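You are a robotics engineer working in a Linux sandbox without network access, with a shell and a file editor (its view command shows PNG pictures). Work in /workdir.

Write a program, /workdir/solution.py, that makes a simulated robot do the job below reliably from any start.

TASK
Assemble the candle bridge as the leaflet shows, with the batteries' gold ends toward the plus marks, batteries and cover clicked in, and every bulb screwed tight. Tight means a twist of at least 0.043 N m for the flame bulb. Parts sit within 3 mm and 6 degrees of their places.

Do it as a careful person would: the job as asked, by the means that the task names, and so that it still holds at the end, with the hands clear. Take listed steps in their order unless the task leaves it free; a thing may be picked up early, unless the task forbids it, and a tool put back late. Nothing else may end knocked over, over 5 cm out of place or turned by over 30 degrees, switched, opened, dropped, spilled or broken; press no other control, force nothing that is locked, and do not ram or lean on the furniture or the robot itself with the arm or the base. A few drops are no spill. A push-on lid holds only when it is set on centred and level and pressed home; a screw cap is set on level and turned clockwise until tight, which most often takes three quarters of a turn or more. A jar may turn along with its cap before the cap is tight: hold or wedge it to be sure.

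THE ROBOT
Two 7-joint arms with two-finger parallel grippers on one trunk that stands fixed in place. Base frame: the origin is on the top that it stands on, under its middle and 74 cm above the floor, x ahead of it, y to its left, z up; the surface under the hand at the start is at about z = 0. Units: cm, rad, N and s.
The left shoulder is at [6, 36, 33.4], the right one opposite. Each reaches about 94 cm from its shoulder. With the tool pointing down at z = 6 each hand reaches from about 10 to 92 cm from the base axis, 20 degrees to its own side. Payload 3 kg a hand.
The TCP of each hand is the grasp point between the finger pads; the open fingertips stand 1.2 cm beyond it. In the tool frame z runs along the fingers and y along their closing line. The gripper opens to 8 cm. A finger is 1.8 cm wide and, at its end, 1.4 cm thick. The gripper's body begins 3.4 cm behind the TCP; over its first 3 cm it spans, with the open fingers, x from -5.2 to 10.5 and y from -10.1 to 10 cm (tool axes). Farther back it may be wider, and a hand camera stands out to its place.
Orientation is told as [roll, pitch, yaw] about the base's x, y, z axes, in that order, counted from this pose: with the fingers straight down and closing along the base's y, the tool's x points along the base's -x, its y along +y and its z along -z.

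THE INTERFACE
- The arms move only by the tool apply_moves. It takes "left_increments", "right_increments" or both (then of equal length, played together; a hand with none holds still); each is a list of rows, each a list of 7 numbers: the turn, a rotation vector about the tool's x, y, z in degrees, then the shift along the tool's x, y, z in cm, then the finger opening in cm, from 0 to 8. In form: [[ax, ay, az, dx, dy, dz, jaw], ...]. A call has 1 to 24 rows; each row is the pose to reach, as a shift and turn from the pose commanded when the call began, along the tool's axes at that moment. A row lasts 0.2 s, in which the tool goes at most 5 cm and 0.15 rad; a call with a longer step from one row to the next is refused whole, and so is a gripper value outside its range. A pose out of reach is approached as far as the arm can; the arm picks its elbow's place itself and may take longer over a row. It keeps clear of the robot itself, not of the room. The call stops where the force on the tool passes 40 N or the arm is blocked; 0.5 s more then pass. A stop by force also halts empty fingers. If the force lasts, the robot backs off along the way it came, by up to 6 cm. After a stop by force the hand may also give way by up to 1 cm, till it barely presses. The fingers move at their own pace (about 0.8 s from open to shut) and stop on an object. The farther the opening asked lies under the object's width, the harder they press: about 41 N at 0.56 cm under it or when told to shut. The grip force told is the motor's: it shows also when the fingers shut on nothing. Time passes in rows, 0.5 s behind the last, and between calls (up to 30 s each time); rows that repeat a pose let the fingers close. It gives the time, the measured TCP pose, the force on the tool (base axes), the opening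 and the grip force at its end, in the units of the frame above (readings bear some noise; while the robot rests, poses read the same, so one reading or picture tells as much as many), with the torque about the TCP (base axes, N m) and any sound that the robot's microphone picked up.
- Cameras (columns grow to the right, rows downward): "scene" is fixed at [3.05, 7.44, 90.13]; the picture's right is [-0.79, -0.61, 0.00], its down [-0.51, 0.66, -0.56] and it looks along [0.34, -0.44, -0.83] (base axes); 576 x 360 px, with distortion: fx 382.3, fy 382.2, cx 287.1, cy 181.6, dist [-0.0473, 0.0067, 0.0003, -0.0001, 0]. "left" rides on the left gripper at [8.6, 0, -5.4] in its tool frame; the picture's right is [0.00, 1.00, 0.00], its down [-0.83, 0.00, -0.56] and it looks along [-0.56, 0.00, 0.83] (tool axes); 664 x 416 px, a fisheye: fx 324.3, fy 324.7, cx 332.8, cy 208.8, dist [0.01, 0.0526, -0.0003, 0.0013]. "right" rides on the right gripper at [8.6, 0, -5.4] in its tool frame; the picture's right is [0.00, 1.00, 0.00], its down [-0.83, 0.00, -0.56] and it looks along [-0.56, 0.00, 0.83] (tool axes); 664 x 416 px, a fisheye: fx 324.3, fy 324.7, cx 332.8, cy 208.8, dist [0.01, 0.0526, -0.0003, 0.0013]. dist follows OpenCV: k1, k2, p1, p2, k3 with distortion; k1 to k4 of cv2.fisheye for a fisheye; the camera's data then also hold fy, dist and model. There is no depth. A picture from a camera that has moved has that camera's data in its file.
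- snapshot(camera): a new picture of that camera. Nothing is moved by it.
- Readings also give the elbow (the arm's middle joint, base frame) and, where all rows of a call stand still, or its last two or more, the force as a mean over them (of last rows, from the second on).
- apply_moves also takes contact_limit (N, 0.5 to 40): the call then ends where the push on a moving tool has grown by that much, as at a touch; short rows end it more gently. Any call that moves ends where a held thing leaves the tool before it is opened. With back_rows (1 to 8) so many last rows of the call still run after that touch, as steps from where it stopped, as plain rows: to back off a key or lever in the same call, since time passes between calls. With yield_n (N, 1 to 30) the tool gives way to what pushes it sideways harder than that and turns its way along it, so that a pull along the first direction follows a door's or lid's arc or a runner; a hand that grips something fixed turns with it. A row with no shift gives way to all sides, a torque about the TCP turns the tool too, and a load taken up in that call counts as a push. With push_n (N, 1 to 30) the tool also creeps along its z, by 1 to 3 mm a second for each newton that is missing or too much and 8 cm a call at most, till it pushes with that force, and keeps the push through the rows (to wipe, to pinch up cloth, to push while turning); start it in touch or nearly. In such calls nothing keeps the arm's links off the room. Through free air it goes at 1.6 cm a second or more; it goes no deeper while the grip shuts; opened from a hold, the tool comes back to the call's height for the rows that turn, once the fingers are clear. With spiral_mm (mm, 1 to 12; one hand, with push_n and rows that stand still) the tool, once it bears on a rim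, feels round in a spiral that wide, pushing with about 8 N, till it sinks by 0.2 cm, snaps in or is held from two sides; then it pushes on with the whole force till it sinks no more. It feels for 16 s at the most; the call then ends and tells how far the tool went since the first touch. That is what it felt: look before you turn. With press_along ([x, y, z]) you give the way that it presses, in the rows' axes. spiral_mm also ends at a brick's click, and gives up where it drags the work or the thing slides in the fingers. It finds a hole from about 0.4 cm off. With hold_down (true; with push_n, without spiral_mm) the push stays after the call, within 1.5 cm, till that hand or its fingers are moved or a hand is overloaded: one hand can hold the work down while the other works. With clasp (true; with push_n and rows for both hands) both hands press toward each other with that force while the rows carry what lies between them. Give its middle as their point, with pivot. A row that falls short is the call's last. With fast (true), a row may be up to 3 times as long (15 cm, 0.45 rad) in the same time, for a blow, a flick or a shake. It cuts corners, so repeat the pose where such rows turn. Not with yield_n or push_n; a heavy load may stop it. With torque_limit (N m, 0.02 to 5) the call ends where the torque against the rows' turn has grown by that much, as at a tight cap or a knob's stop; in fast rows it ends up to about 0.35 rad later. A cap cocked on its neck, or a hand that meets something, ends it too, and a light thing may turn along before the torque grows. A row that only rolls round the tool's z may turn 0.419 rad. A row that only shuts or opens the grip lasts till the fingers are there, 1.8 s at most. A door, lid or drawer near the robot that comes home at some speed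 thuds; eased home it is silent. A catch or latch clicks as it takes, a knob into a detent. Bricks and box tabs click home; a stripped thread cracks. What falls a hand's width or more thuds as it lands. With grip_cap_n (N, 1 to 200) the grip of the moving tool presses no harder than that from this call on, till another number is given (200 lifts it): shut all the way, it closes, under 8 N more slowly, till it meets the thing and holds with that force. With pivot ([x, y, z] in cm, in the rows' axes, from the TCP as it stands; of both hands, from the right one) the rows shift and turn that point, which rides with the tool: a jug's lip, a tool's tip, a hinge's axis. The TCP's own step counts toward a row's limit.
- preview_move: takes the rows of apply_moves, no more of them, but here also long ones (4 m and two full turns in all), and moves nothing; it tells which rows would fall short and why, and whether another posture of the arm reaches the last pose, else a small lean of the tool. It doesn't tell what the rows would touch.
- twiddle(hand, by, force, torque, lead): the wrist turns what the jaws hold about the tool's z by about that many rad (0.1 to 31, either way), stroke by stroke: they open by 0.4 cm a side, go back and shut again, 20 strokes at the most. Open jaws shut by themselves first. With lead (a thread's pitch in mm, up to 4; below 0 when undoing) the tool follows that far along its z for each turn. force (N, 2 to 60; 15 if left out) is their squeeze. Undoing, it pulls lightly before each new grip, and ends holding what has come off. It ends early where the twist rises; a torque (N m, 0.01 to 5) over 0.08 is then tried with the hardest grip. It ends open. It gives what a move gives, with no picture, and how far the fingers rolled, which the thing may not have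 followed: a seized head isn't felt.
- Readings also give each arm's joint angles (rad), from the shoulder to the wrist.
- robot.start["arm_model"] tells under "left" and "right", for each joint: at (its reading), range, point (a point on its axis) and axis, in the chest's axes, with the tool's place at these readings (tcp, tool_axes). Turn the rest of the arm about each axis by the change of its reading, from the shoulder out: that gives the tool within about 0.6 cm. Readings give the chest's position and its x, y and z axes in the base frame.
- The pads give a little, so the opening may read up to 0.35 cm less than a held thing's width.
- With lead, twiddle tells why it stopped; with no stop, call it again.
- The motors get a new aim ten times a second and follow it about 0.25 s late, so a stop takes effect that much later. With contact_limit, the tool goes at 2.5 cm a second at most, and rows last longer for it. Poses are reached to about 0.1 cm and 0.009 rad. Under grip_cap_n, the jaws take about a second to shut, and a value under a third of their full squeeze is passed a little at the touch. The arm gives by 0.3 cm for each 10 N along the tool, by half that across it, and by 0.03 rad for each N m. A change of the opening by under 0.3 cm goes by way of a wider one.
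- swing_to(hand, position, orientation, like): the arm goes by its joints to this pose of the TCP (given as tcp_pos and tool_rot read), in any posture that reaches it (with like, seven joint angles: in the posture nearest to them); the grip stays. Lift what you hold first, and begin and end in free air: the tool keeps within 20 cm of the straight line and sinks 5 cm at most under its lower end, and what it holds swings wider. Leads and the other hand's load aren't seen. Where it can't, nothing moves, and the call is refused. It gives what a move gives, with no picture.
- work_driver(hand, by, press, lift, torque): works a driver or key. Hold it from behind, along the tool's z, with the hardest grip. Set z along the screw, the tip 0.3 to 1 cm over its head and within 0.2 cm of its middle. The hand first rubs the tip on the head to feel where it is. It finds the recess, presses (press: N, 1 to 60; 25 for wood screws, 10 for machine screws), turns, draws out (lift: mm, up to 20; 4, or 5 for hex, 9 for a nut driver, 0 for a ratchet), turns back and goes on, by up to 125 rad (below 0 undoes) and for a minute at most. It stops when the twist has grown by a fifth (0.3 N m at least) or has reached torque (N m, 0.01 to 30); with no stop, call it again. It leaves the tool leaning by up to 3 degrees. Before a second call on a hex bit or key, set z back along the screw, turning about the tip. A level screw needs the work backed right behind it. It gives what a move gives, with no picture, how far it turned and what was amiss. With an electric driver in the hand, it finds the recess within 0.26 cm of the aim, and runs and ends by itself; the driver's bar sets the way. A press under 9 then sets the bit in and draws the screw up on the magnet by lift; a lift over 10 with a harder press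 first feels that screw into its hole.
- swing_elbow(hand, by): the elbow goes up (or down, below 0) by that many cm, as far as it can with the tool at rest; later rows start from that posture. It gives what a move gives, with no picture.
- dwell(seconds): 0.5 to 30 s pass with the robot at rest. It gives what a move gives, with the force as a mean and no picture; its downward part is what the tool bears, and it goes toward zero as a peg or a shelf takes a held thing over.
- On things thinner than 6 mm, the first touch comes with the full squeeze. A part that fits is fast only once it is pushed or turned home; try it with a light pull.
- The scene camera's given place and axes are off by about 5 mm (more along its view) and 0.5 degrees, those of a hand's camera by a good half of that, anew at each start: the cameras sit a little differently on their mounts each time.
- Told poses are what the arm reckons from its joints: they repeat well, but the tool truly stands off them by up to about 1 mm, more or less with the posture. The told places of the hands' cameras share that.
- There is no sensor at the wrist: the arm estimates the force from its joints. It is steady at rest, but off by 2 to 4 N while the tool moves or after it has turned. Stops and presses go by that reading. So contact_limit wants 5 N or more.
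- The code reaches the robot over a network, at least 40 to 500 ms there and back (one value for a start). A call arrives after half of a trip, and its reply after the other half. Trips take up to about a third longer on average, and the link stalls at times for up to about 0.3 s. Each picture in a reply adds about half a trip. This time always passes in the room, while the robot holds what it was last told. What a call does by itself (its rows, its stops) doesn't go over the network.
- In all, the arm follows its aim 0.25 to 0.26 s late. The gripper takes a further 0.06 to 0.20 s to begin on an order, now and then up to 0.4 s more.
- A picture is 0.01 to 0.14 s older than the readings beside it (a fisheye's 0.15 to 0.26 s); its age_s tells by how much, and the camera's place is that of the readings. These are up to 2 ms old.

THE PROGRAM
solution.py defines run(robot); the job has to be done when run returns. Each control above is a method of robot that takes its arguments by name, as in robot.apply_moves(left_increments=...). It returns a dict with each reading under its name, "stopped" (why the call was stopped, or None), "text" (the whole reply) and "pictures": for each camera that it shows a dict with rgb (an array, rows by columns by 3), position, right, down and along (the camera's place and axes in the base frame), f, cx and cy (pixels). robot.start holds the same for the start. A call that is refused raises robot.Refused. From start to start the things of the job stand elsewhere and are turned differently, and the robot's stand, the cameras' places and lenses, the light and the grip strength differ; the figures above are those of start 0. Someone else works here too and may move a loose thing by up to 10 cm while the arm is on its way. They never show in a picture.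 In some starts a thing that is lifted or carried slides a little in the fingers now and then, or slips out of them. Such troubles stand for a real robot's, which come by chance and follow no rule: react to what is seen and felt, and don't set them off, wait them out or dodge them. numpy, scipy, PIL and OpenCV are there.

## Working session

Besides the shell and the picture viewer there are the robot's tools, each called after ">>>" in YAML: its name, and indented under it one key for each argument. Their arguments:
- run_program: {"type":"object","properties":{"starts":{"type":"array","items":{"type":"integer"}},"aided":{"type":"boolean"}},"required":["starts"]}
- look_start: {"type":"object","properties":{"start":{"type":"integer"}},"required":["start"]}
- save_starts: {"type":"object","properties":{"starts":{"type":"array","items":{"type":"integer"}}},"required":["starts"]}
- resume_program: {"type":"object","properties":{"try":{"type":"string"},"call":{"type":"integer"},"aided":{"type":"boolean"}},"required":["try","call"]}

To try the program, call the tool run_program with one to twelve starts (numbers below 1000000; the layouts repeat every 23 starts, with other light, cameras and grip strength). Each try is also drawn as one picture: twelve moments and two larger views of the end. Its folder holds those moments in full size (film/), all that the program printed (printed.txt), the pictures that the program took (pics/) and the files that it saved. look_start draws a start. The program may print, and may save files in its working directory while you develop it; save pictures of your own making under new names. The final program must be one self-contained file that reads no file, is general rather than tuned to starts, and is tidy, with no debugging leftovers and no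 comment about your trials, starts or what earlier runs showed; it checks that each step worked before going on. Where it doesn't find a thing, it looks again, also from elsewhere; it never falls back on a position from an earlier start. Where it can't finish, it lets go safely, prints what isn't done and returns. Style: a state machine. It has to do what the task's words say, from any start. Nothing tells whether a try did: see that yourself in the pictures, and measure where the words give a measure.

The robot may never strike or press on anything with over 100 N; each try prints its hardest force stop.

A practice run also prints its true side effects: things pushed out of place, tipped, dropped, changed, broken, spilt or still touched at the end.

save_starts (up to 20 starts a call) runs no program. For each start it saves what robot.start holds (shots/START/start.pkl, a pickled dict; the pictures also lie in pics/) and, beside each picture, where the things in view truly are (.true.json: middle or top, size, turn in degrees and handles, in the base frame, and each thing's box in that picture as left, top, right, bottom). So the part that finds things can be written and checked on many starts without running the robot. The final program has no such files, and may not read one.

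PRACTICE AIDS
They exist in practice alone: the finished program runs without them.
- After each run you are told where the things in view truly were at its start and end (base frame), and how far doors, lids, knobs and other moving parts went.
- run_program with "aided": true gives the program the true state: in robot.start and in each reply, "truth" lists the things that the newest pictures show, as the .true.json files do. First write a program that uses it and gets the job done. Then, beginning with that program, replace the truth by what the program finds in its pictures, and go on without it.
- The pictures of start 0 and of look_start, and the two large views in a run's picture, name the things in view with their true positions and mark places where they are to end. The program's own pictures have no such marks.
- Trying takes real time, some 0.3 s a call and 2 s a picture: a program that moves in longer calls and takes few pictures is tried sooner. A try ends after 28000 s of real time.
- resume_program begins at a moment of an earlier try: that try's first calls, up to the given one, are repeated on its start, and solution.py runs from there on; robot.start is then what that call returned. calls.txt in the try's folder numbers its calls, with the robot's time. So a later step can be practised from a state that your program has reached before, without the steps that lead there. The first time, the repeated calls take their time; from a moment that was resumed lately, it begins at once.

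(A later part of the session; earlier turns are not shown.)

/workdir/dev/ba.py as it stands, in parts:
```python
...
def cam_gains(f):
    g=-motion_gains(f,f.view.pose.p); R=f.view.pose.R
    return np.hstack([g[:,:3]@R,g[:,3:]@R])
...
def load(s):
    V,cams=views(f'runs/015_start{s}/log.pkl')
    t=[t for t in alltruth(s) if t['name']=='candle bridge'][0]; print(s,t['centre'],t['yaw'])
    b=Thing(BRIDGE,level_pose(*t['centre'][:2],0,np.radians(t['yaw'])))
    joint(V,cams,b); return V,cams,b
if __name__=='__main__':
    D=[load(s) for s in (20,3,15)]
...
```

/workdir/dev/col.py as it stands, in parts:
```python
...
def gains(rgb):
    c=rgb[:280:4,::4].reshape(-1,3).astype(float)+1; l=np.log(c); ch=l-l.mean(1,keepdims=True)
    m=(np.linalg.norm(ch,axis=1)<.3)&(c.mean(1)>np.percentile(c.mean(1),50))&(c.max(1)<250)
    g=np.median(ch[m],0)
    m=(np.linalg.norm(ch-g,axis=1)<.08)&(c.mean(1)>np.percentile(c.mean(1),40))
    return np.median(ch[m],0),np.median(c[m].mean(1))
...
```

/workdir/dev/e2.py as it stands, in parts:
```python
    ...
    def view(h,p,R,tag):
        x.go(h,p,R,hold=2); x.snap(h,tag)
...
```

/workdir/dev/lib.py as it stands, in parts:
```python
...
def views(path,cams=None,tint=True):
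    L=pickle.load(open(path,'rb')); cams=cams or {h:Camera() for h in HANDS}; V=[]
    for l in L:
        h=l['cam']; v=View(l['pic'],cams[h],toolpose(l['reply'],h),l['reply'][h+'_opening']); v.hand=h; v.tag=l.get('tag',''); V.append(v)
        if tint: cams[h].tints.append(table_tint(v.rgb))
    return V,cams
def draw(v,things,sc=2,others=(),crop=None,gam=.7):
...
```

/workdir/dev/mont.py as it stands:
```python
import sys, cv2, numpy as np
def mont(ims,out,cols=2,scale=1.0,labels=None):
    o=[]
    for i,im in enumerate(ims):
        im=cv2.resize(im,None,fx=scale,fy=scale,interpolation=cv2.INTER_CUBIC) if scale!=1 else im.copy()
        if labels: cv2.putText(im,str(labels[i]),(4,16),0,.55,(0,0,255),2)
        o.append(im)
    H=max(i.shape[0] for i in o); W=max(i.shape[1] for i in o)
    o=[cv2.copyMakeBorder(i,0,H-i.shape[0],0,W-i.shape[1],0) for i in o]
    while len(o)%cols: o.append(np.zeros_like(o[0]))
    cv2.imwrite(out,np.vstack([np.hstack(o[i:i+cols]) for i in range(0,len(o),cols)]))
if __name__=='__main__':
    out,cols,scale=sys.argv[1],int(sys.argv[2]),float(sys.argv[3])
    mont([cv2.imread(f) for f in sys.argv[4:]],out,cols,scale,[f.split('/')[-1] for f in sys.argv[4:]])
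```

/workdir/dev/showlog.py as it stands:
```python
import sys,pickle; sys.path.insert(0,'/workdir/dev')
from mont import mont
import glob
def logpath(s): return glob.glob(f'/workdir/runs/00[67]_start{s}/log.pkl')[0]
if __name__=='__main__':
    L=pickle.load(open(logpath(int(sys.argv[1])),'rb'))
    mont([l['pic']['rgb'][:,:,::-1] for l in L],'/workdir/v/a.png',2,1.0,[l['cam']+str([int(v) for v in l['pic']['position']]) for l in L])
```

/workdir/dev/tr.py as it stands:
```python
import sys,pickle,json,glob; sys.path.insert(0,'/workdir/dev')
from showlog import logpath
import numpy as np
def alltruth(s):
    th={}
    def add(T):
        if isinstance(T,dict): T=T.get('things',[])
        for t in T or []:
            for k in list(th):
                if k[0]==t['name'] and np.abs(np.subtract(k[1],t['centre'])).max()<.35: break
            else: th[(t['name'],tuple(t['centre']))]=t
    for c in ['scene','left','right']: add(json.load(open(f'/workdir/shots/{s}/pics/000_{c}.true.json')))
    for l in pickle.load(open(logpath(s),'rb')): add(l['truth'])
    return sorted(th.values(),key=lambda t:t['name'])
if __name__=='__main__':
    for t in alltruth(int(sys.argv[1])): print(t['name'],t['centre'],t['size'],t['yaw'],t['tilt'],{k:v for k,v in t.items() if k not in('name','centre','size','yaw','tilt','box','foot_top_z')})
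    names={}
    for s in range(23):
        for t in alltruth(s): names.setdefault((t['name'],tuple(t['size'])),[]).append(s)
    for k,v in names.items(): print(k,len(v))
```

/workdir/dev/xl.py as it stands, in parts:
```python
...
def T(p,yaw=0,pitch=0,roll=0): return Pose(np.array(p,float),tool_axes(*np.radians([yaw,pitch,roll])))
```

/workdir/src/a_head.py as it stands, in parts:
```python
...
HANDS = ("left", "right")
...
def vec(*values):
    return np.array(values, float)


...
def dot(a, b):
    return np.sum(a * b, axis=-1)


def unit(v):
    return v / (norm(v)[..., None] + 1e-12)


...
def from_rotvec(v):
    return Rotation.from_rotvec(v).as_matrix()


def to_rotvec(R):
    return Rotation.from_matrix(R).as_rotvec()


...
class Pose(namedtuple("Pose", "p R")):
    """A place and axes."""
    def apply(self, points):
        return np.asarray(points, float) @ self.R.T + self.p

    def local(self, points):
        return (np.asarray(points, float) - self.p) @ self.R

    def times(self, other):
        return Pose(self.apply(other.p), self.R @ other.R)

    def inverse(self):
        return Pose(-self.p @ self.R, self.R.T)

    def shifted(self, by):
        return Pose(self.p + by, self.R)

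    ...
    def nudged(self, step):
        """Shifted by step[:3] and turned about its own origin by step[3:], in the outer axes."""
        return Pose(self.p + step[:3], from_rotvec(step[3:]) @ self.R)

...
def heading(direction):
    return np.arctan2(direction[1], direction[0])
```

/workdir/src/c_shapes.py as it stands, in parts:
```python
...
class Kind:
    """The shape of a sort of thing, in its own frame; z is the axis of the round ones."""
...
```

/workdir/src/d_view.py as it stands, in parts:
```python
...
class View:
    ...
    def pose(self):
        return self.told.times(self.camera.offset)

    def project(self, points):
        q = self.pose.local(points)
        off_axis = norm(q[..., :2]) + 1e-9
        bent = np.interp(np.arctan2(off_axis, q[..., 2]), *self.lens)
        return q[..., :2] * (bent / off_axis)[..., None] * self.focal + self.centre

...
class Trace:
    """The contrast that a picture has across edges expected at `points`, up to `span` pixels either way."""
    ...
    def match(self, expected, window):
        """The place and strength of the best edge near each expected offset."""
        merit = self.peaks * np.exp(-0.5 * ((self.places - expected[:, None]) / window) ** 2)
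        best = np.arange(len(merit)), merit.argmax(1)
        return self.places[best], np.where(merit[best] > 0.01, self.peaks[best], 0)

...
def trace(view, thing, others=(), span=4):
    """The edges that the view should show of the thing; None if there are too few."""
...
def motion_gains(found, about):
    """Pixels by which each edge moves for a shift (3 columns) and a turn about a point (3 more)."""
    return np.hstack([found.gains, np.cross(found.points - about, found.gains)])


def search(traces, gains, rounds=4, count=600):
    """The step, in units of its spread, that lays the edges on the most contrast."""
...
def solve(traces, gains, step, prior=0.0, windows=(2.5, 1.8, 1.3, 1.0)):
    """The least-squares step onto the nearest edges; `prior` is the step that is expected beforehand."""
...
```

View /workdir/v/a.png

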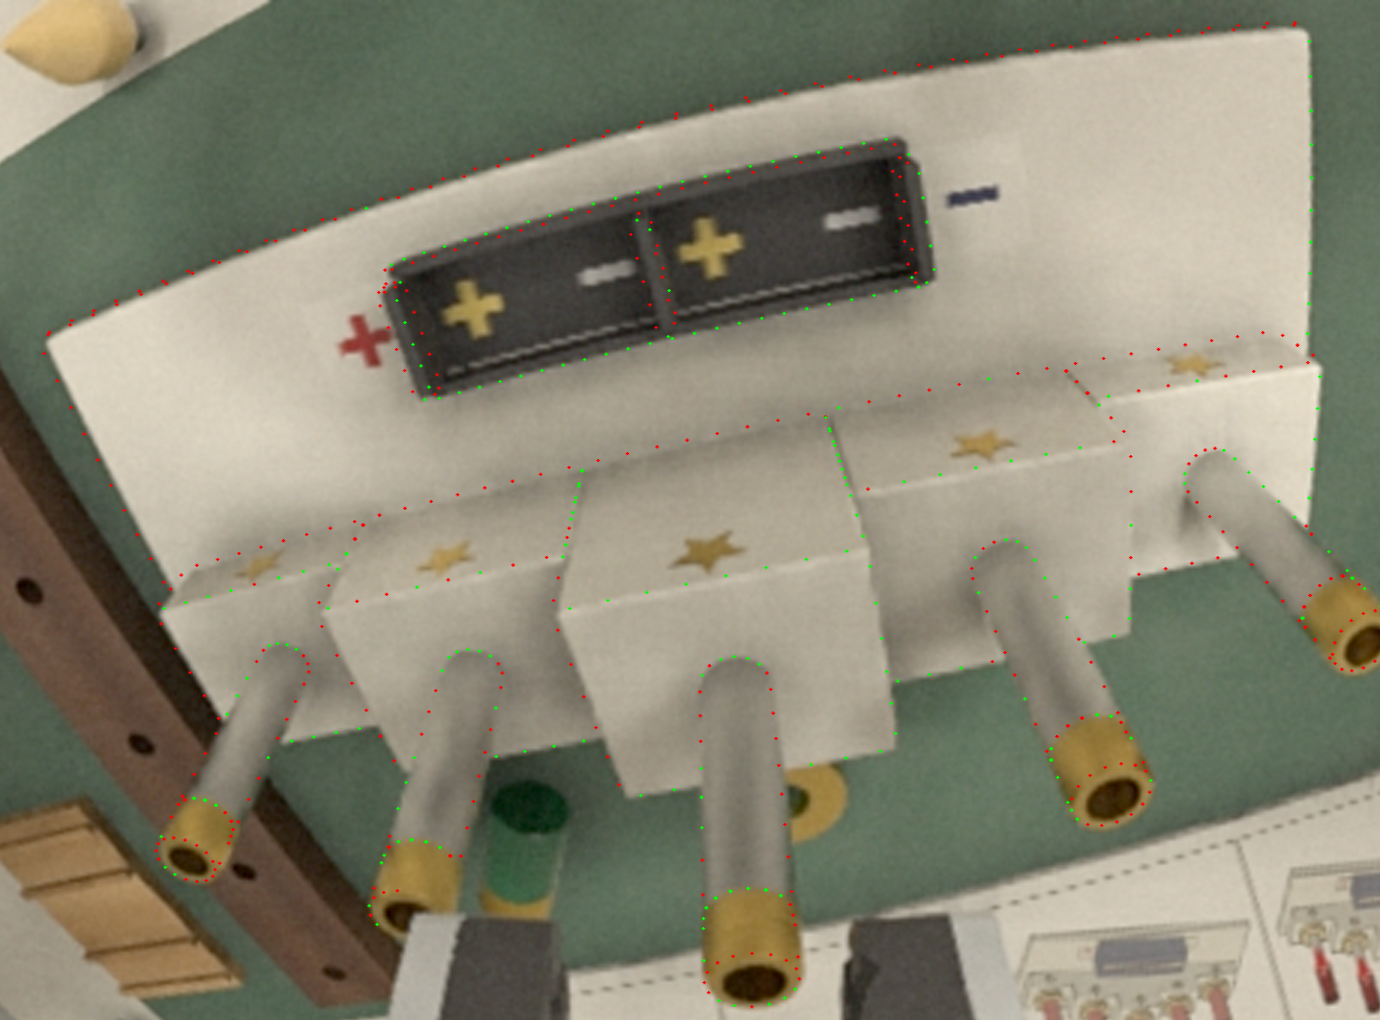

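```bash
cd /workdir && cat > dev/ba2.py <<'EOF'
exec(open('/workdir/dev/ba.py').read().split("if __name__")[0])
from scipy.spatial import cKDTree
P=dict(px=16,py0=-6.5,py1=6.5,pz=1.2,pz0=0,bx=5.6,by0=-5.1,by1=-1.9,bz=2.3,wx0=5.4,wx1=5.8,wm=.2,wy0=-4.8,wy1=-2.2,wz=3.,sy0=1,sy1=6,sw=3,st=7.8,sd=2.2,pitch=6,ppy=3.5,pr=.72,gr=.72,pl=7.,gh=1.2,hr=.45)
def build(P):
    globals().update({'_'+k:v for k,v in P.items()})
    posts=[(i*_pitch,_ppy,_st+_pl-_sd*abs(i)) for i in (-2,2,-1,1,0)]
    return [('b',(-_px,_px),(_py0,_py1),(_pz0,_pz),'white'),('b',(-_bx,_bx),(_by0,_by1),(_pz,_bz),'black'),
      ('b',(-_wx1,-_wx0),(_wy0,_wy1),(_pz,_wz),'black'),('b',(_wx0,_wx1),(_wy0,_wy1),(_pz,_wz),'black'),('b',(-_wm,_wm),(_wy0,_wy1),(_bz,_wz),'black'),
      *[('b',(x-_sw,x+_sw),(_sy0,_sy1),(_pz,t-_pl),'white') for x,y,t in posts],
      *[('r',(x-_pr,x+_pr),(y-_pr,y+_pr),(t-_pl,t-_gh),None) for x,y,t in posts],
      *[('r',(x-_gr,x+_gr),(y-_gr,y+_gr),(t-_gh,t),'gold') for x,y,t in posts],
      *[('r',(x-_hr,x+_hr),(y-_hr,y+_hr),(t-.01,t+.01),None) for x,y,t in posts]]
def kind(S):
    return Kind('b',[box(*s[1:4],s[4]) if s[0]=='b' else rod((s[1][1]-s[1][0])/2,*s[3],s[4],at=(np.mean(s[1]),np.mean(s[2])),sides=24) for s in S])
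def adjust(D,P,build,fixed=(),rounds=5):
  for it in range(rounds):
    S=build(P); K=kind(S); B=np.array([s[1:4] for s in S],float); idx=np.concatenate([[i]*len(s.edges) for i,s in enumerate(K.solids)])
    pts=K.edges[:,0]; u=(pts-B[idx,:,0])/(B[idx,:,1]-B[idx,:,0]); names=[k for k in P if k not in fixed]; J=[]
    for k in names:
        B2=np.array([s[1:4] for s in build({**P,k:P[k]+1e-3})],float); J.append((B2[idx,:,0]+u*(B2[idx,:,1]-B2[idx,:,0])-pts)/1e-3)
    J=np.stack(J,-1); tree=cKDTree(pts); n=len(names); T=[];G=[]
    cs=vec(.3,.3,.3,.006,.006,.006); bs=vec(.3,.3,.1,1e-5,1e-5,.02); prior=np.zeros(n+18*len(D))
    for j,(V,cams,b) in enumerate(D):
        b.kind=K; o=n+18*j; prior[o+2]=-b.pose.p[2]/.1
        for i,h in enumerate(HANDS): prior[o+6+6*i:o+12+6*i]=-np.r_[cams[h].offset.p,to_rotvec(cams[h].offset.R)]/cs
        for v in V:
            f=trace(v,b,(),4)
            if not f: continue
            g=np.zeros((len(f.points),n+18*len(D))); g[:,o:o+6]=motion_gains(f,b.pose.p)*bs; i=o+6+6*HANDS.index(v.hand); g[:,i:i+6]=cam_gains(f)*cs
            g[:,:n]=np.einsum('nk,nkp->np',f.gains@b.pose.R,J[tree.query(b.pose.local(f.points))[1]])*.3
            T.append(f);G.append(g)
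    st=solve(T,G,np.zeros(n+18*len(D)),prior,windows=(3,2,1.5) if it<2 else (1.5,1.,.8))
    for k,s in zip(names,st): P[k]+=s*.3
    for j,(V,cams,b) in enumerate(D):
        o=n+18*j; b.pose=b.pose.nudged(st[o:o+6]*bs)
        for i,h in enumerate(HANDS):
            s=st[o+6+6*i:o+12+6*i]*cs; cams[h].offset=cams[h].offset.times(Pose(s[:3],from_rotvec(s[3:])))
    print({k:round(float(v),2) for k,v in P.items()})
if __name__=='__main__':
  D=[load(s) for s in (20,3,15)]
  adjust(D,P,build,('pitch','sd'))
  for V,cams,b in D:
        print('bridge',b.pose.p,np.degrees(heading(b.pose.R[:,0])))
        for h in HANDS: print(h,cams[h].offset.p,np.degrees(to_rotvec(cams[h].offset.R)))
  V,c,b=D[0]
  mont([draw(V[6],[b],3,crop=(100,0,560,340))],'v/a.png',1)
EOF
python3 dev/ba2.py
```

```text
20 [33.3, -0.1, 7.4] -95.0
bridge [33.271 -0.217 -0.106] -95.52460674970919
left [-0.007 -0.164  0.503] [-0.387 -0.263  0.905]
right [ 0.022 -0.034  0.219] [-0.212 -0.52   0.809]
3 [36.3, -9.2, 7.4] -86.0
bridge [36.358 -9.12  -0.012] -85.15152376918527
left [ 0.29  -0.327 -0.053] [-0.168 -0.06  -0.107]
right [ 0.274  0.141 -0.052] [-0.122  0.239 -0.206]
15 [33.3, 1.5, 7.4] -90.0
bridge [33.302  1.499  0.109] -89.71529815627467
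left [-0.253  0.002 -0.228] [-0.025  0.378 -0.068]
right [-0.134  0.075 -0.385] [-0.073  0.304 -0.075]
{'px': 16.0, 'py0': -6.47, 'py1': 6.57, 'pz': 1.11, 'pz0': 0.67, 'bx': 5.77, 'by0': -5.18, 'by1': -1.93, 'bz': 2.04, 'wx0': 5.45, 'wx1': 5.8, 'wm': 0.16, 'wy0': -4.86, 'wy1': -2.2, 'wz': 2.92, 'sy0': 1.03, 'sy1': 6.0, 'sw': 2.98, 'st': 7.77, 'sd': 2.2, 'pitch': 6.0, 'ppy': 3.52, 'pr': 0.73, 'gr': 0.72, 'pl': 7.04, 'gh': 1.2, 'hr': 0.46}
{'px': 15.99, 'py0': -6.47, 'py1': 6.57, 'pz': 1.12, 'pz0': 0.71, 'bx': 5.78, 'by0': -5.19, 'by1': -1.93, 'bz': 2.01, 'wx0': 5.48, 'wx1': 5.8, 'wm': 0.15, 'wy0': -4.88, 'wy1': -2.22, 'wz': 2.93, 'sy0': 1.04, 'sy1': 6.01, 'sw': 2.98, 'st': 7.79, 'sd': 2.2, 'pitch': 6.0, 'ppy': 3.52, 'pr': 0.73, 'gr': 0.72, 'pl': 7.04, 'gh': 1.21, 'hr': 0.46}
{'px': 15.99, 'py0': -6.46, 'py1': 6.57, 'pz': 1.21, 'pz0': 0.81, 'bx': 5.79, 'by0': -5.18, 'by1': -1.93, 'bz': 2.11, 'wx0': 5.48, 'wx1': 5.8, 'wm': 0.15, 'wy0': -4.87, 'wy1': -2.23, 'wz': 3.02, 'sy0': 1.04, 'sy1': 6.0, 'sw': 2.98, 'st': 7.88, 'sd': 2.2, 'pitch': 6.0, 'ppy': 3.53, 'pr': 0.73, 'gr': 0.72, 'pl': 7.04, 'gh': 1.21, 'hr': 0.46}
{'px': 15.99, 'py0': -6.46, 'py1': 6.57, 'pz': 1.27, 'pz0': 0.87, 'bx': 5.79, 'by0': -5.18, 'by1': -1.93, 'bz': 2.17, 'wx0': 5.48, 'wx1': 5.8, 'wm': 0.15, 'wy0': -4.87, 'wy1': -2.24, 'wz': 3.08, 'sy0': 1.04, 'sy1': 6.0, 'sw': 2.98, 'st': 7.93, 'sd': 2.2, 'pitch': 6.0, 'ppy': 3.53, 'pr': 0.73, 'gr': 0.72, 'pl': 7.04, 'gh': 1.21, 'hr': 0.46}
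{'px': 15.99, 'py0': -6.46, 'py1': 6.57, 'pz': 1.3, 'pz0': 0.9, 'bx': 5.79, 'by0': -5.18, 'by1': -1.93, 'bz': 2.2, 'wx0': 5.48, 'wx1': 5.8, 'wm': 0.15, 'wy0': -4.87, 'wy1': -2.25, 'wz': 3.11, 'sy0': 1.04, 'sy1': 6.0, 'sw': 2.98, 'st': 7.96, 'sd': 2.2, 'pitch': 6.0, 'ppy': 3.53, 'pr': 0.73, 'gr': 0.72, 'pl': 7.04, 'gh': 1.21, 'hr': 0.46}
bridge [33.258 -0.209 -0.199] -96.82653884582348
left [ 0.215 -0.069  0.436] [-0.214 -1.075  1.943]
right [0.193 0.018 0.158] [-0.192 -1.189  1.833]
bridge [36.33  -9.123 -0.063] -84.60759585684802
left [ 0.202 -0.252 -0.12 ] [-0.109  0.245 -0.536]
right [ 0.216  0.281 -0.147] [ 0.125  0.512 -0.716]
bridge [33.296  1.523  0.281] -90.24689106341275
left [-0.162  0.218 -0.522] [0.075 0.077 0.343]
right [-0.11   0.289 -0.62 ] [0.011 0.147 0.326]
```

View /workdir/v/a.png

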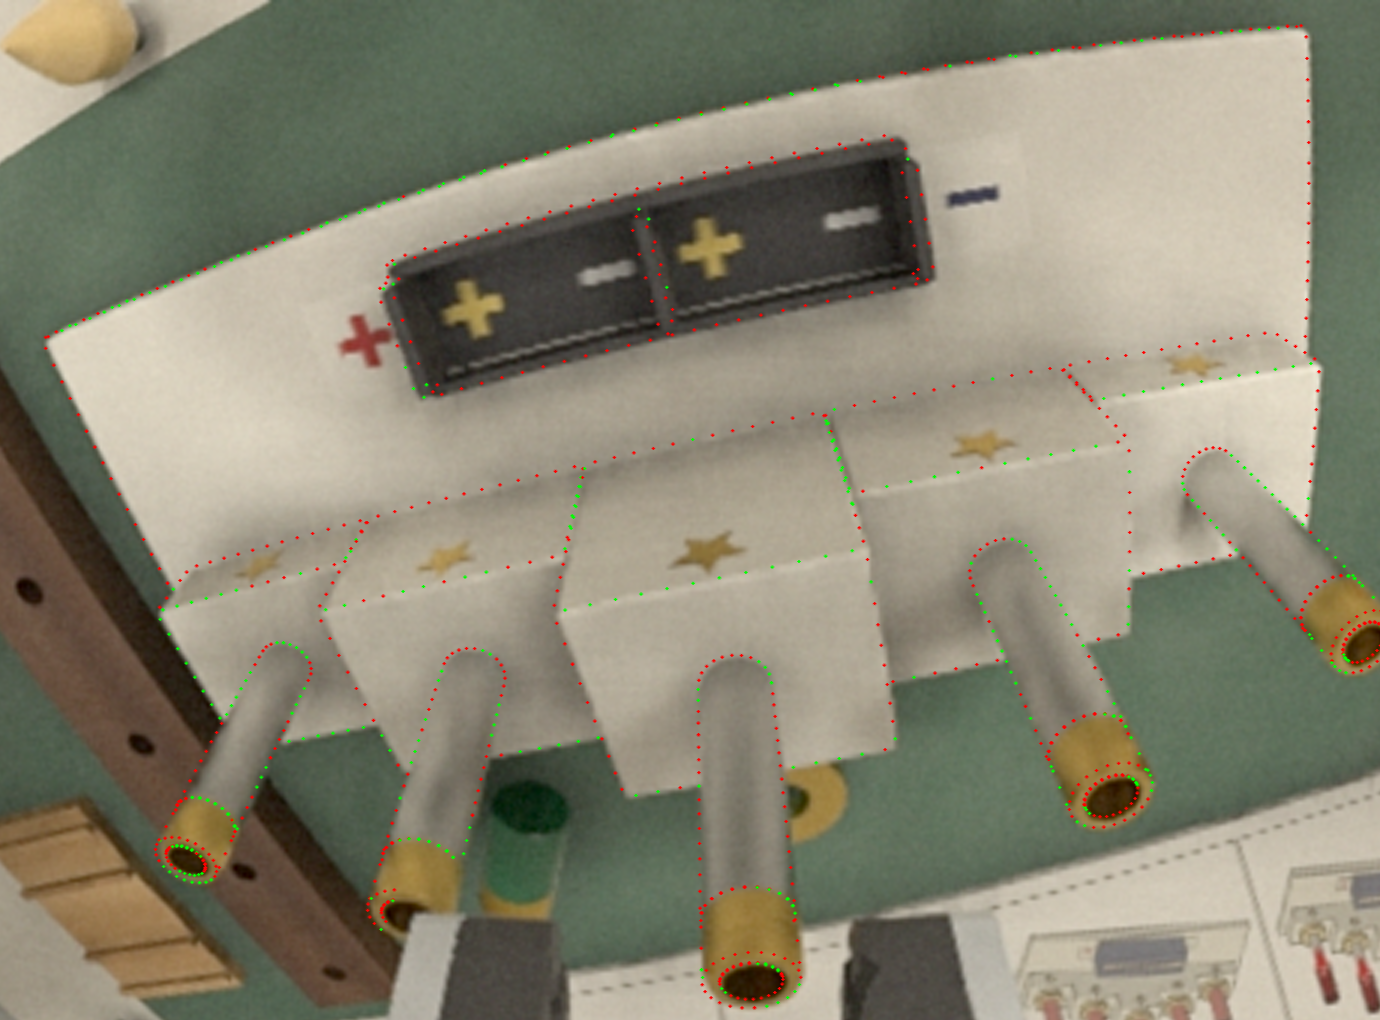

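```bash
cd /workdir && python3 - <<'EOF'
s=open('dev/ba2.py').read()
s=s.replace("prior=np.zeros(n+18*len(D))","N=n+18*len(D)+6*sum(len(d[0]) for d in D); prior=np.zeros(N); vs=vec(.05,.05,.05,.002,.002,.002); q=n+18*len(D); slots=[]")
s=s.replace("g=np.zeros((len(f.points),n+18*len(D)));","g=np.zeros((len(f.points),N)); g[:,q:q+6]=cam_gains(f)*vs; v.nu=getattr(v,'nu',np.zeros(6)); prior[q:q+6]=-v.nu; slots.append((v,q)); q+=6;")
s=s.replace("st=solve(T,G,np.zeros(n+18*len(D)),prior,","st=solve(T,G,np.zeros(N),prior,")
s=s.replace("    for k,s in zip(names,st)","    for v,q in slots: s=st[q:q+6]; v.nu=v.nu+s; s=s*vs; v.told=v.told.times(Pose(s[:3],from_rotvec(s[3:])))\n    for k,s in zip(names,st)")
s=s.replace("('pitch','sd'))","('pitch','sd','st','ppy'),6)\n  print(np.array([v.nu*vec(.05,.05,.05,.002,.002,.002) for d in D for v in d[0]]).std(0))")
s=s.replace("    print({k","    if it==rounds-1: print({k")
s=s.replace("mont([draw(V[6],[b],3,crop=(100,0,560,340))]","mont([draw(V[0],[b],3,crop=(130,0,560,200)),draw(V[5],[b],3,crop=(130,0,560,200))]")
open('dev/ba2.py','w').write(s)
EOF
time python3 dev/ba2.py | tail -11
```

```text
{'px': 16.01, 'py0': -6.51, 'py1': 6.56, 'pz': 1.12, 'pz0': 0.77, 'bx': 5.78, 'by0': -5.21, 'by1': -1.97, 'bz': 2.07, 'wx0': 5.46, 'wx1': 5.79, 'wm': 0.14, 'wy0': -4.88, 'wy1': -2.32, 'wz': 2.96, 'sy0': 1.01, 'sy1': 5.98, 'sw': 2.98, 'st': 7.8, 'sd': 2.2, 'pitch': 6.0, 'ppy': 3.5, 'pr': 0.73, 'gr': 0.72, 'pl': 7.05, 'gh': 1.21, 'hr': 0.46}
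[0.038 0.035 0.031 0.001 0.001 0.001]
bridge [33.267 -0.199  0.034] -94.6182584097126
left [-0.107 -0.031  0.337] [-0.221  0.18   0.054]
right [-0.077  0.092  0.108] [-0.098 -0.09   0.069]
bridge [36.357 -9.124 -0.008] -85.27483896606097
left [ 0.286 -0.29  -0.025] [-0.072 -0.089  0.003]
right [ 0.29   0.243 -0.087] [ 0.134  0.172 -0.109]
bridge [33.313  1.491 -0.035] -89.9852116172551
left [-0.213 -0.041 -0.15 ] [0.087 0.247 0.076]
right [-0.056  0.035 -0.276] [0.022 0.065 0.184]
real	1m1.718s
user	0m47.652s
sys	0m28.276s
```

View /workdir/v/a.png

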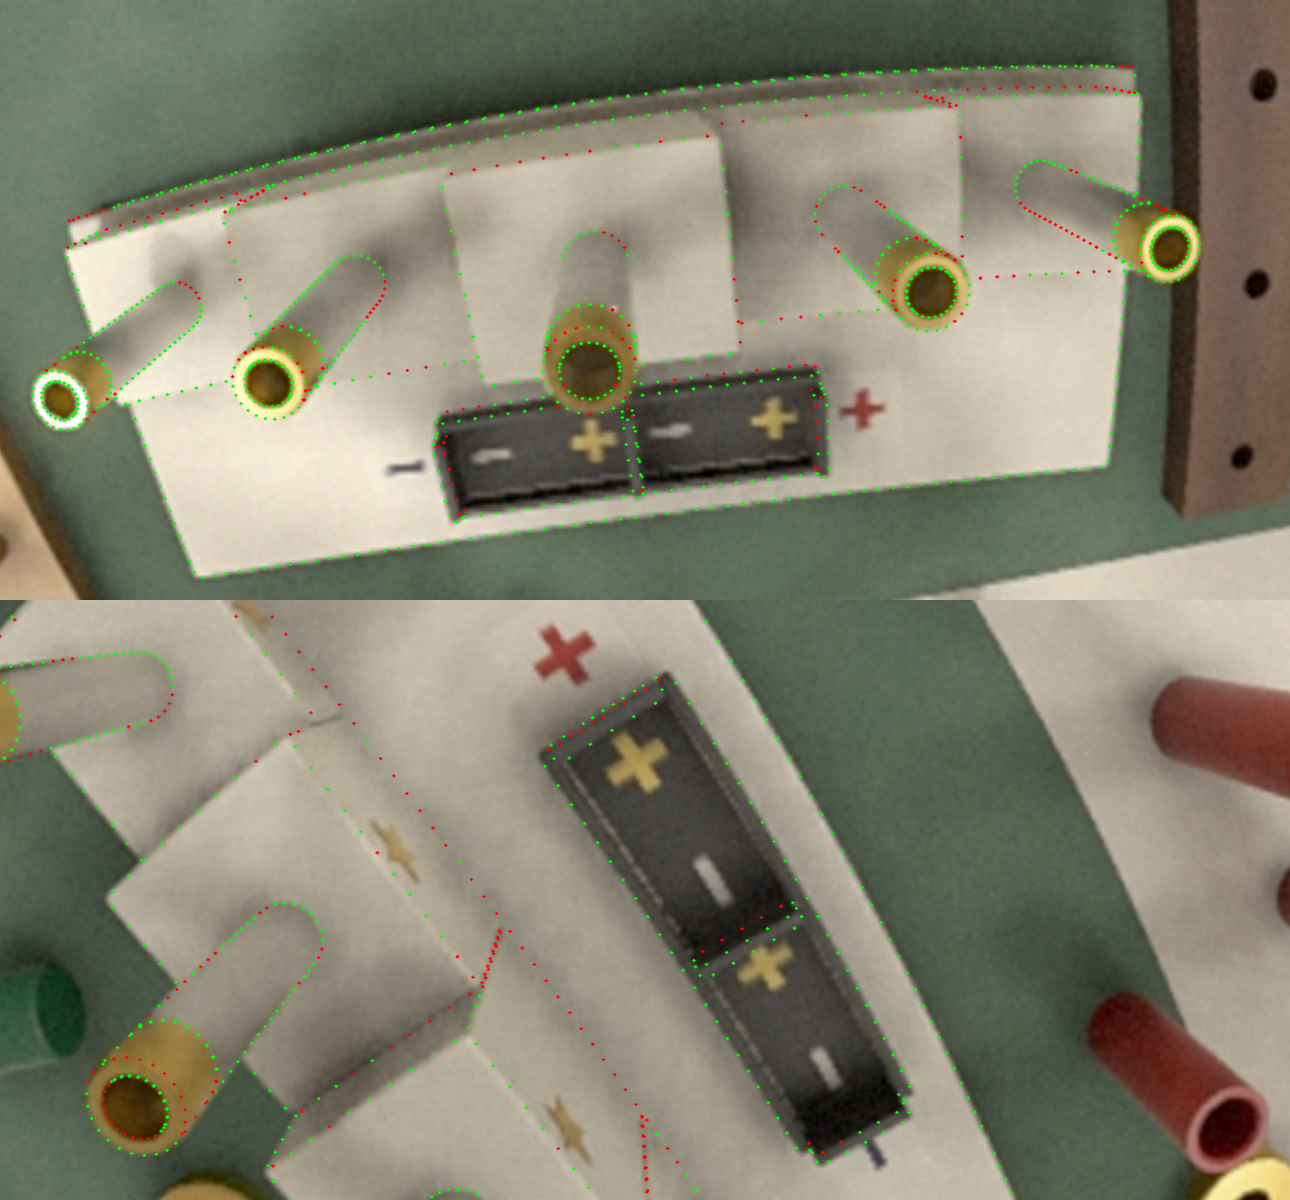

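```bash
cd /workdir && cat > dev/pad.py <<'EOF'
exec(open('/workdir/dev/lib.py').read())
OFF={20:dict(left=([-0.107,-0.031,0.337],[-0.221,0.18,0.054]),right=([-0.077,0.092,0.108],[-0.098,-0.09,0.069])),
3:dict(left=([0.286,-0.29,-0.025],[-0.072,-0.089,0.003]),right=([0.29,0.243,-0.087],[0.134,0.172,-0.109])),
15:dict(left=([-0.213,-0.041,-0.15],[0.087,0.247,0.076]),right=([-0.056,0.035,-0.276],[0.022,0.065,0.184]))}
def cal(s,path=None):
    V,cams=views(path or f'runs/015_start{s}/log.pkl')
    for h in HANDS: cams[h].offset=Pose(vec(*OFF[s][h][0]),from_rotvec(np.radians(OFF[s][h][1])))
    return V,cams
if __name__=='__main__':
  ims=[]
  for s,i in ((20,2),(20,6),(3,11),(15,11),(3,7),(15,4)):
    V,c=cal(s); v=V[i]; sc=6
    p=v.project(v.tool.apply([0,v.opening/2+.5,0])).astype(int); x0,y0=p[0]-42,p[1]-38
    im=cv2.resize((255*(v.rgb[y0:y0+84,x0:x0+84,::-1]/255.)**.6).astype(np.uint8),None,fx=sc,fy=sc,interpolation=cv2.INTER_CUBIC)
    for q in itertools.product((.88,-.88),(0.15,.95),(-.55,1.2)):
        u=v.project(v.tool.apply(vec(*q)+vec(0,v.opening/2,0))); cv2.circle(im,tuple((((u-(x0,y0))+.5)*sc).astype(int).tolist()),2,(0,0,255) if q[0]>0 else (255,0,0),-1)
    ims.append(im); print(v.opening)
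  mont(ims,'v/a.png',3)
EOF
python3 dev/pad.py
```

```text
8.01
3.0
7.99
8.0
0.0
8.0
```

View /workdir/v/a.png

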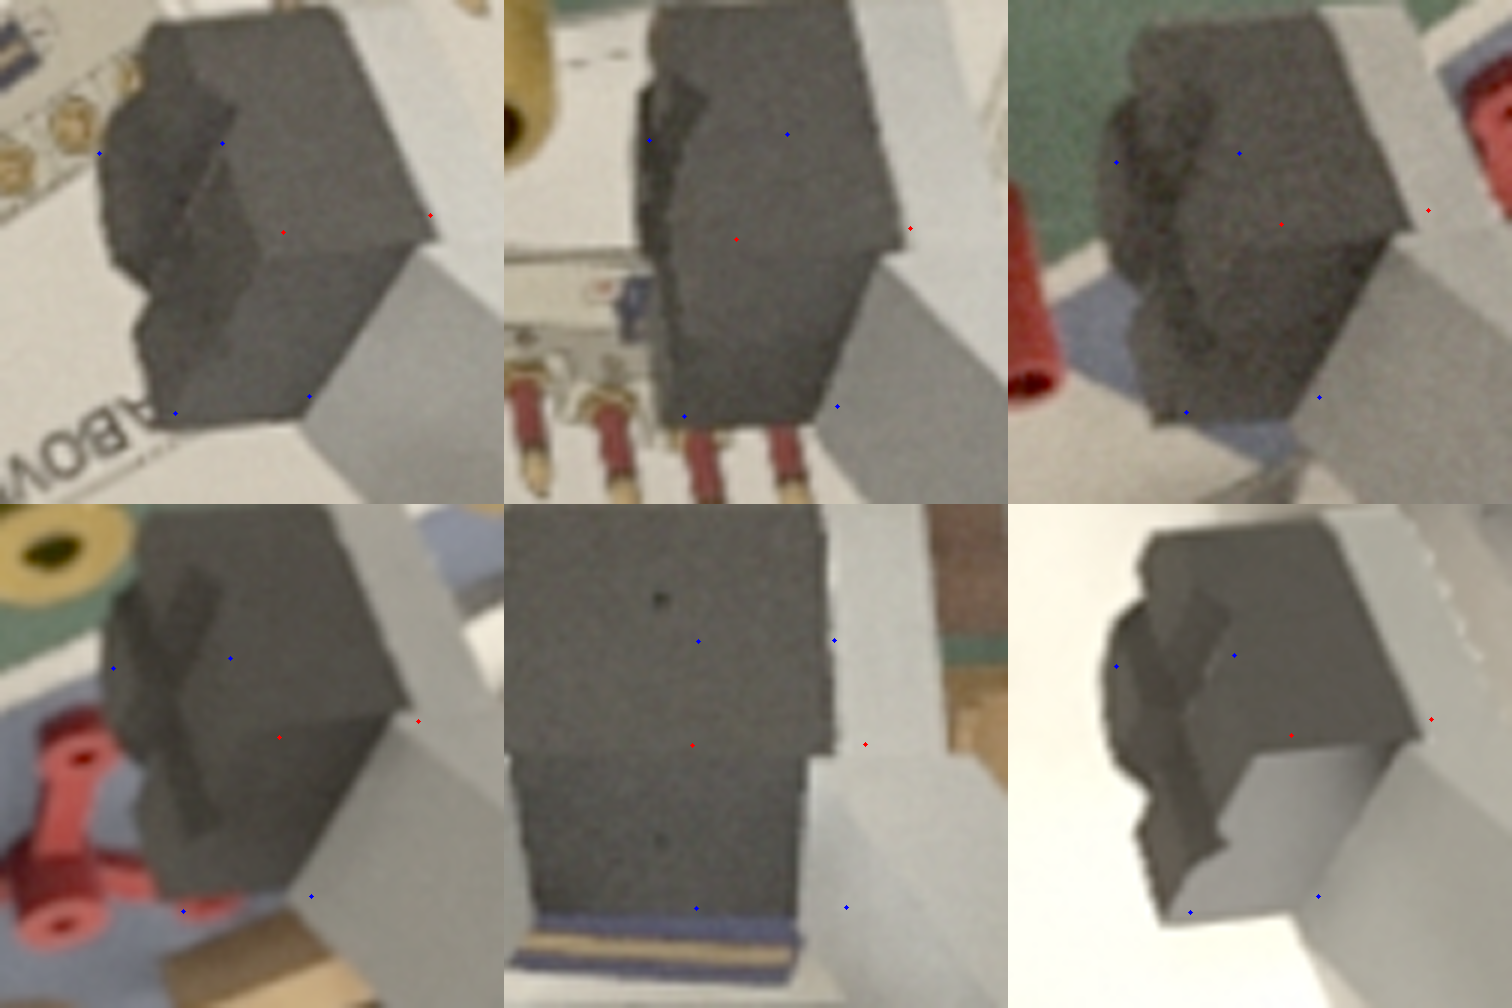

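```bash
cd /workdir && cat > dev/pad2.py <<'EOF'
exec(open('/workdir/dev/pad.py').read().split("if __name__")[0])
def padlines(P):
    # a, b, outward (right finger; y beyond opening/2)
    return [((P['x'],.2,P['zt']),(P['x'],.7,P['zt']),(0,0,1)),
            ((P['x'],P['y1'],1.0),(P['x'],P['y1'],-.4),(0,1,0)),
            ((.7,P['y2'],P['zb']),(-.6,P['y2'],P['zb']),(0,1,0)),
            ((-P['x'],.15,P['zb']),(-P['x'],.6,P['zb']),(-1,0,0))]
def padpts(P,opening):
    E=[]
    for side in (1,-1):
        m=vec(1,side,1)
        for a,b,o in padlines(P):
            a,b=vec(*a),vec(*b)
            for t in np.linspace(0,1,8): E.append([(a+(b-a)*t+vec(0,opening/2*P['k'],0))*m,unit(b-a)*m,vec(*o)*m])
    return np.array(E)
def padtrace(v,P,span):
    E=padpts(P,v.opening); return Trace(v,v.tool.apply(E[:,0]),E[:,1]@v.tool.R.T,E[:,2]@v.tool.R.T,np.array(['black']*len(E)),span)
if __name__=='__main__':
  P=dict(x=.88,zt=1.2,zb=-.65,y1=.85,y2=.75,k=1.)
  D=[]
  for s in (20,3,15):
    V,c=cal(s)
    for h in HANDS: D.append(([v for v in V if v.hand==h],c[h],c[h].offset.p.copy(),s,h))
  names=list(P); n=len(names)
  for it in range(5):
    T=[];G=[];prior=np.zeros(n+18)
    for j,(V,c,p0,s,h) in enumerate(D):
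        prior[n+3*j:n+3*j+3]=-(c.offset.p-p0)/.05
        for v in V:
            f=padtrace(v,P,8); g=np.zeros((len(f.points),n+18)); g[:,n+3*j:n+3*j+3]=-f.gains@v.pose.R*.05
            for i,k in enumerate(names): g[:,i]=dot(f.gains@v.tool.R,(padpts({**P,k:P[k]+1e-3},v.opening)-padpts(P,v.opening))[:,0]/1e-3)*.2
            T.append(f);G.append(g)
    st=solve(T,G,np.zeros(n+18),prior,windows=(5,4,3) if it<1 else (2,1.5,1))
    for k,s in zip(names,st): P[k]+=.2*s
    for j,(V,c,p0,s,h) in enumerate(D): c.offset=c.offset.shifted(st[n+3*j:n+3*j+3]*.05)
  print(P)
  for V,c,p0,s,h in D:
    r=np.array([padtrace(v,P,4).match(np.zeros(64),1.5)[0].reshape(8,8) for v in V]); o=np.array([round(v.opening) for v in V])
    print(s,h,'pad-bundle (tool)',(c.offset.p-p0)@V[0].told.R.T@V[0].tool.R,*[np.median(r[o==k],(0,2)).round(1) for k in (8,0)])
  mont([draw(d[0][2],[padtrace(d[0][2],P,4)],3,crop=(140,285,530,395)) for d in D],'v/a.png',1,.8)
EOF
python3 dev/pad2.py
```

```text
{'x': np.float64(0.8394814121626277), 'zt': np.float64(1.0193189292605924), 'zb': np.float64(-0.581696445446118), 'y1': np.float64(0.8768622000589473), 'y2': np.float64(0.7356373419259249), 'k': np.float64(1.0313215353955258)}
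20 left pad-bundle (tool) [ 0.031 -0.     0.043] [ 0.4 -0.3 -1.  -1.  -0.1 -0.9 -0.5 -0.1] [-1.8 -0.2 -0.  -0.   0.4 -1.1 -0.8  0.5]
20 right pad-bundle (tool) [0.181 0.056 0.021] [ 0.5  0.2  0.  -0.   0.3 -0.6 -0.3  0.6] [ 0.4 -1.4 -1.5 -0.8  1.1  0.3  0.1 -1.2]
3 left pad-bundle (tool) [ 0.089 -0.01   0.006] [-1.   0.2  0.6  0.1 -0.4  0.1 -0.   0.3] [-0.3 -0.8 -0.7 -0.2  0.2 -0.3 -1.5 -0.1]
3 right pad-bundle (tool) [ 0.218 -0.018 -0.083] [-0.3 -0.4  0.2 -1.1  0.5  0.3 -0.3 -0.6] [ 1.5 -0.2 -0.   0.5  1.7 -1.7 -0.9  0.4]
15 left pad-bundle (tool) [0.038 0.008 0.055] [-1.1  0.1 -0.4  0.1 -0.7 -0.5 -1.7  0.2] [-1.2 -0.3 -0.4 -0.2 -0.5 -1.4 -0.9 -0.1]
15 right pad-bundle (tool) [ 0.127  0.011 -0.049] [-0.8 -0.2  0.1  0.3 -0.6 -0.3 -0.4  0. ] [ 0.1 -0.5 -0.3 -0.7  0.4  0.2  0.1 -0.6]
```

View /workdir/v/a.png

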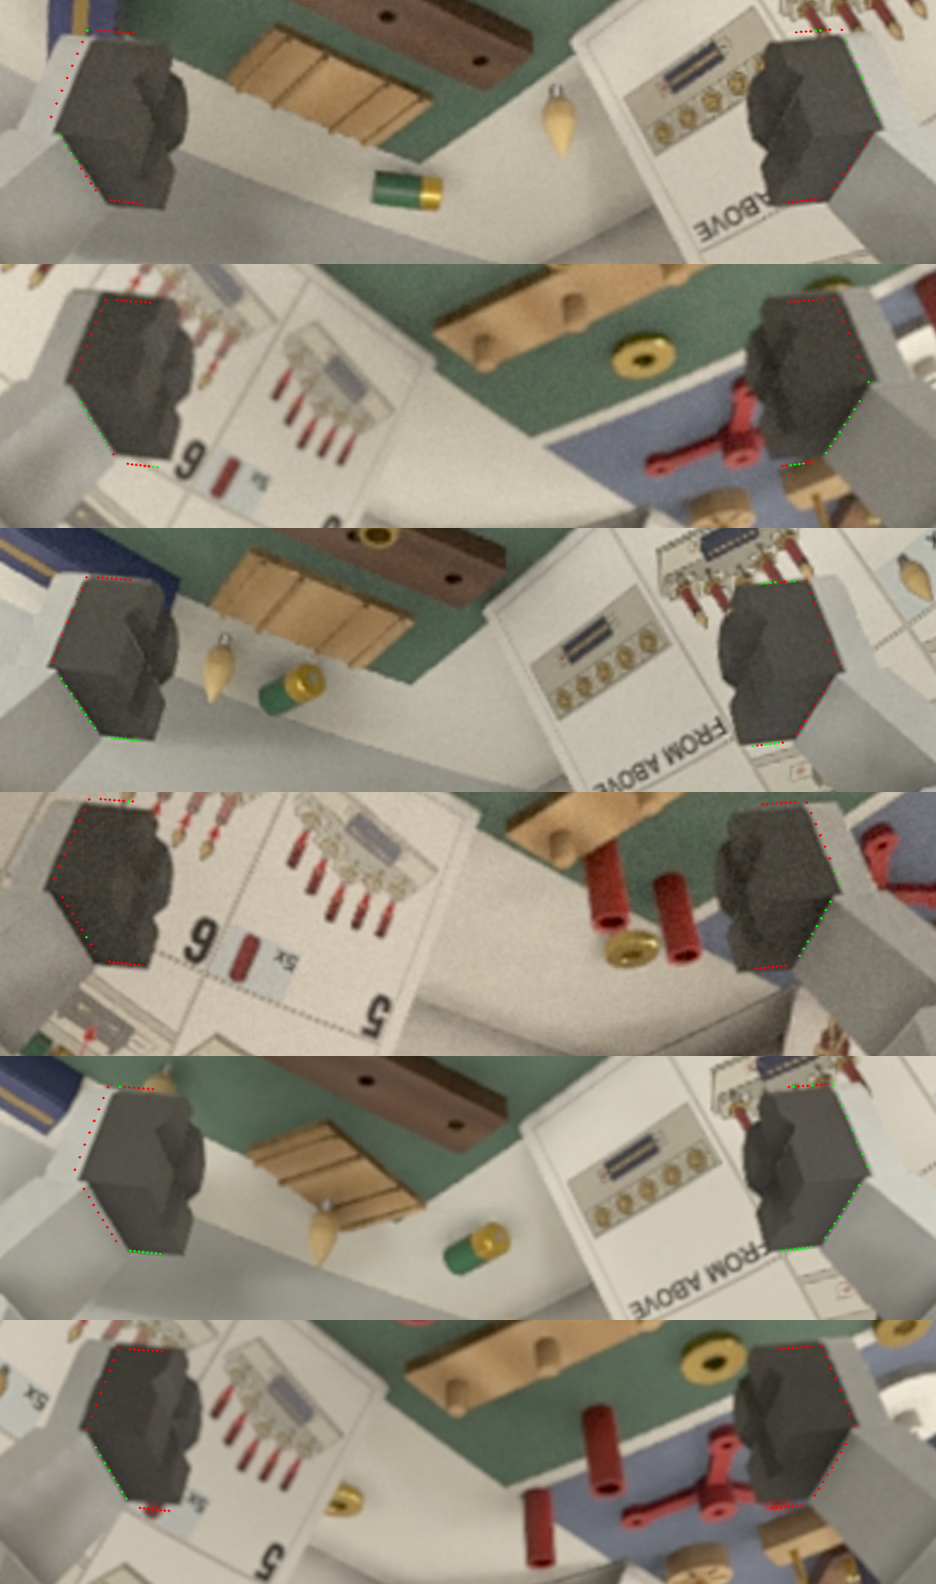

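```bash
cd /workdir && python3 - <<'EOF'
s=open('dev/pad2.py').read()
s=s.replace("  names=list(P)","""  for V,c,p0,s,h in D:
    M=np.array([np.r_[(m:=v.tool.inverse().times(v.told)).p,to_rotvec(m.R)] for v in V]); print(M.mean(0),M.std(0))
    T=[padtrace(v,P,14) for v in V]; G=[-f.gains@f.view.pose.R*.2 for f in T]; c.offset=c.offset.shifted(search(T,G)*.2)
  names=list(P)""")
s=s.replace("-(c.offset.p-p0)/.05","-(c.offset.p-p0)/.3").replace("v.pose.R*.05","v.pose.R*.3").replace("3*j+3]*.05","3*j+3]*.3").replace("names=list(P);","names=[k for k in P if k not in('k','x')];")
s=s.replace("zt=1.2","zt=1.1").replace("(5,4,3)","(3,2)")
open('dev/pad2.py','w').write(s)
EOF
python3 dev/pad2.py
```

```text
[ 8.614  0.007 -5.4   -0.469 -0.467  1.518] [0.049 0.042 0.019 0.001 0.001 0.   ]
[ 8.633 -0.012 -5.415 -0.468 -0.467  1.518] [0.079 0.096 0.014 0.001 0.001 0.001]
[ 8.62   0.007 -5.4   -0.468 -0.467  1.52 ] [0.045 0.045 0.009 0.001 0.001 0.001]
[ 8.612  0.001 -5.417 -0.467 -0.468  1.52 ] [0.089 0.093 0.016 0.001 0.001 0.001]
[ 8.615  0.008 -5.406 -0.468 -0.468  1.52 ] [0.041 0.035 0.014 0.001 0.001 0.001]
[ 8.637 -0.013 -5.409 -0.468 -0.468  1.52 ] [0.07  0.069 0.016 0.001 0.001 0.001]
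{'x': 0.88, 'zt': np.float64(0.7452899361555684), 'zb': np.float64(-0.7335275626190698), 'y1': np.float64(0.8376327270759909), 'y2': np.float64(0.7356547300447263), 'k': 1.0}
20 left pad-bundle (tool) [-0.209  0.01  -0.009] [ 0.3 -0.7 -0.5 -1.1 -0.1 -0.1 -0.3 -0.2] [-1.8  0.2 -0.2 -0.1  0.3  0.1  0.4  0.4]
20 right pad-bundle (tool) [-0.055  0.061 -0.023] [ 0.6 -0.   0.4 -0.2  0.2  0.   0.   0.5] [ 0.5 -1.5 -1.9 -1.2  1.3  0.2 -0.5 -1.5]
3 left pad-bundle (tool) [-0.158 -0.014 -0.045] [-1.  -0.   1.1  0.  -0.7 -0.4  0.4  0.2] [-0.2 -0.8 -1.2 -0.2  0.2 -0.8 -2.2 -0.2]
3 right pad-bundle (tool) [-0.005 -0.039 -0.128] [-0.2 -0.5  0.4 -0.8  0.5  0.3 -0.1 -0.9] [ 1.8 -0.3 -0.9  0.3  1.7 -1.2 -0.9  0.1]
15 left pad-bundle (tool) [-0.204  0.008  0.01 ] [-1.2 -0.5 -0.  -0.1 -1.4 -0.7 -1.1  0.1] [-1.3 -0.  -0.7 -0.2 -0.5  0.4  0.2 -0.2]
15 right pad-bundle (tool) [-0.153  0.007 -0.069] [-1.2  0.7 -0.   0.3 -1.  -0.8 -0.2 -0.1] [-0.1  1.1  0.8 -0.7 -0.   0.3 -0.2 -0.7]
```

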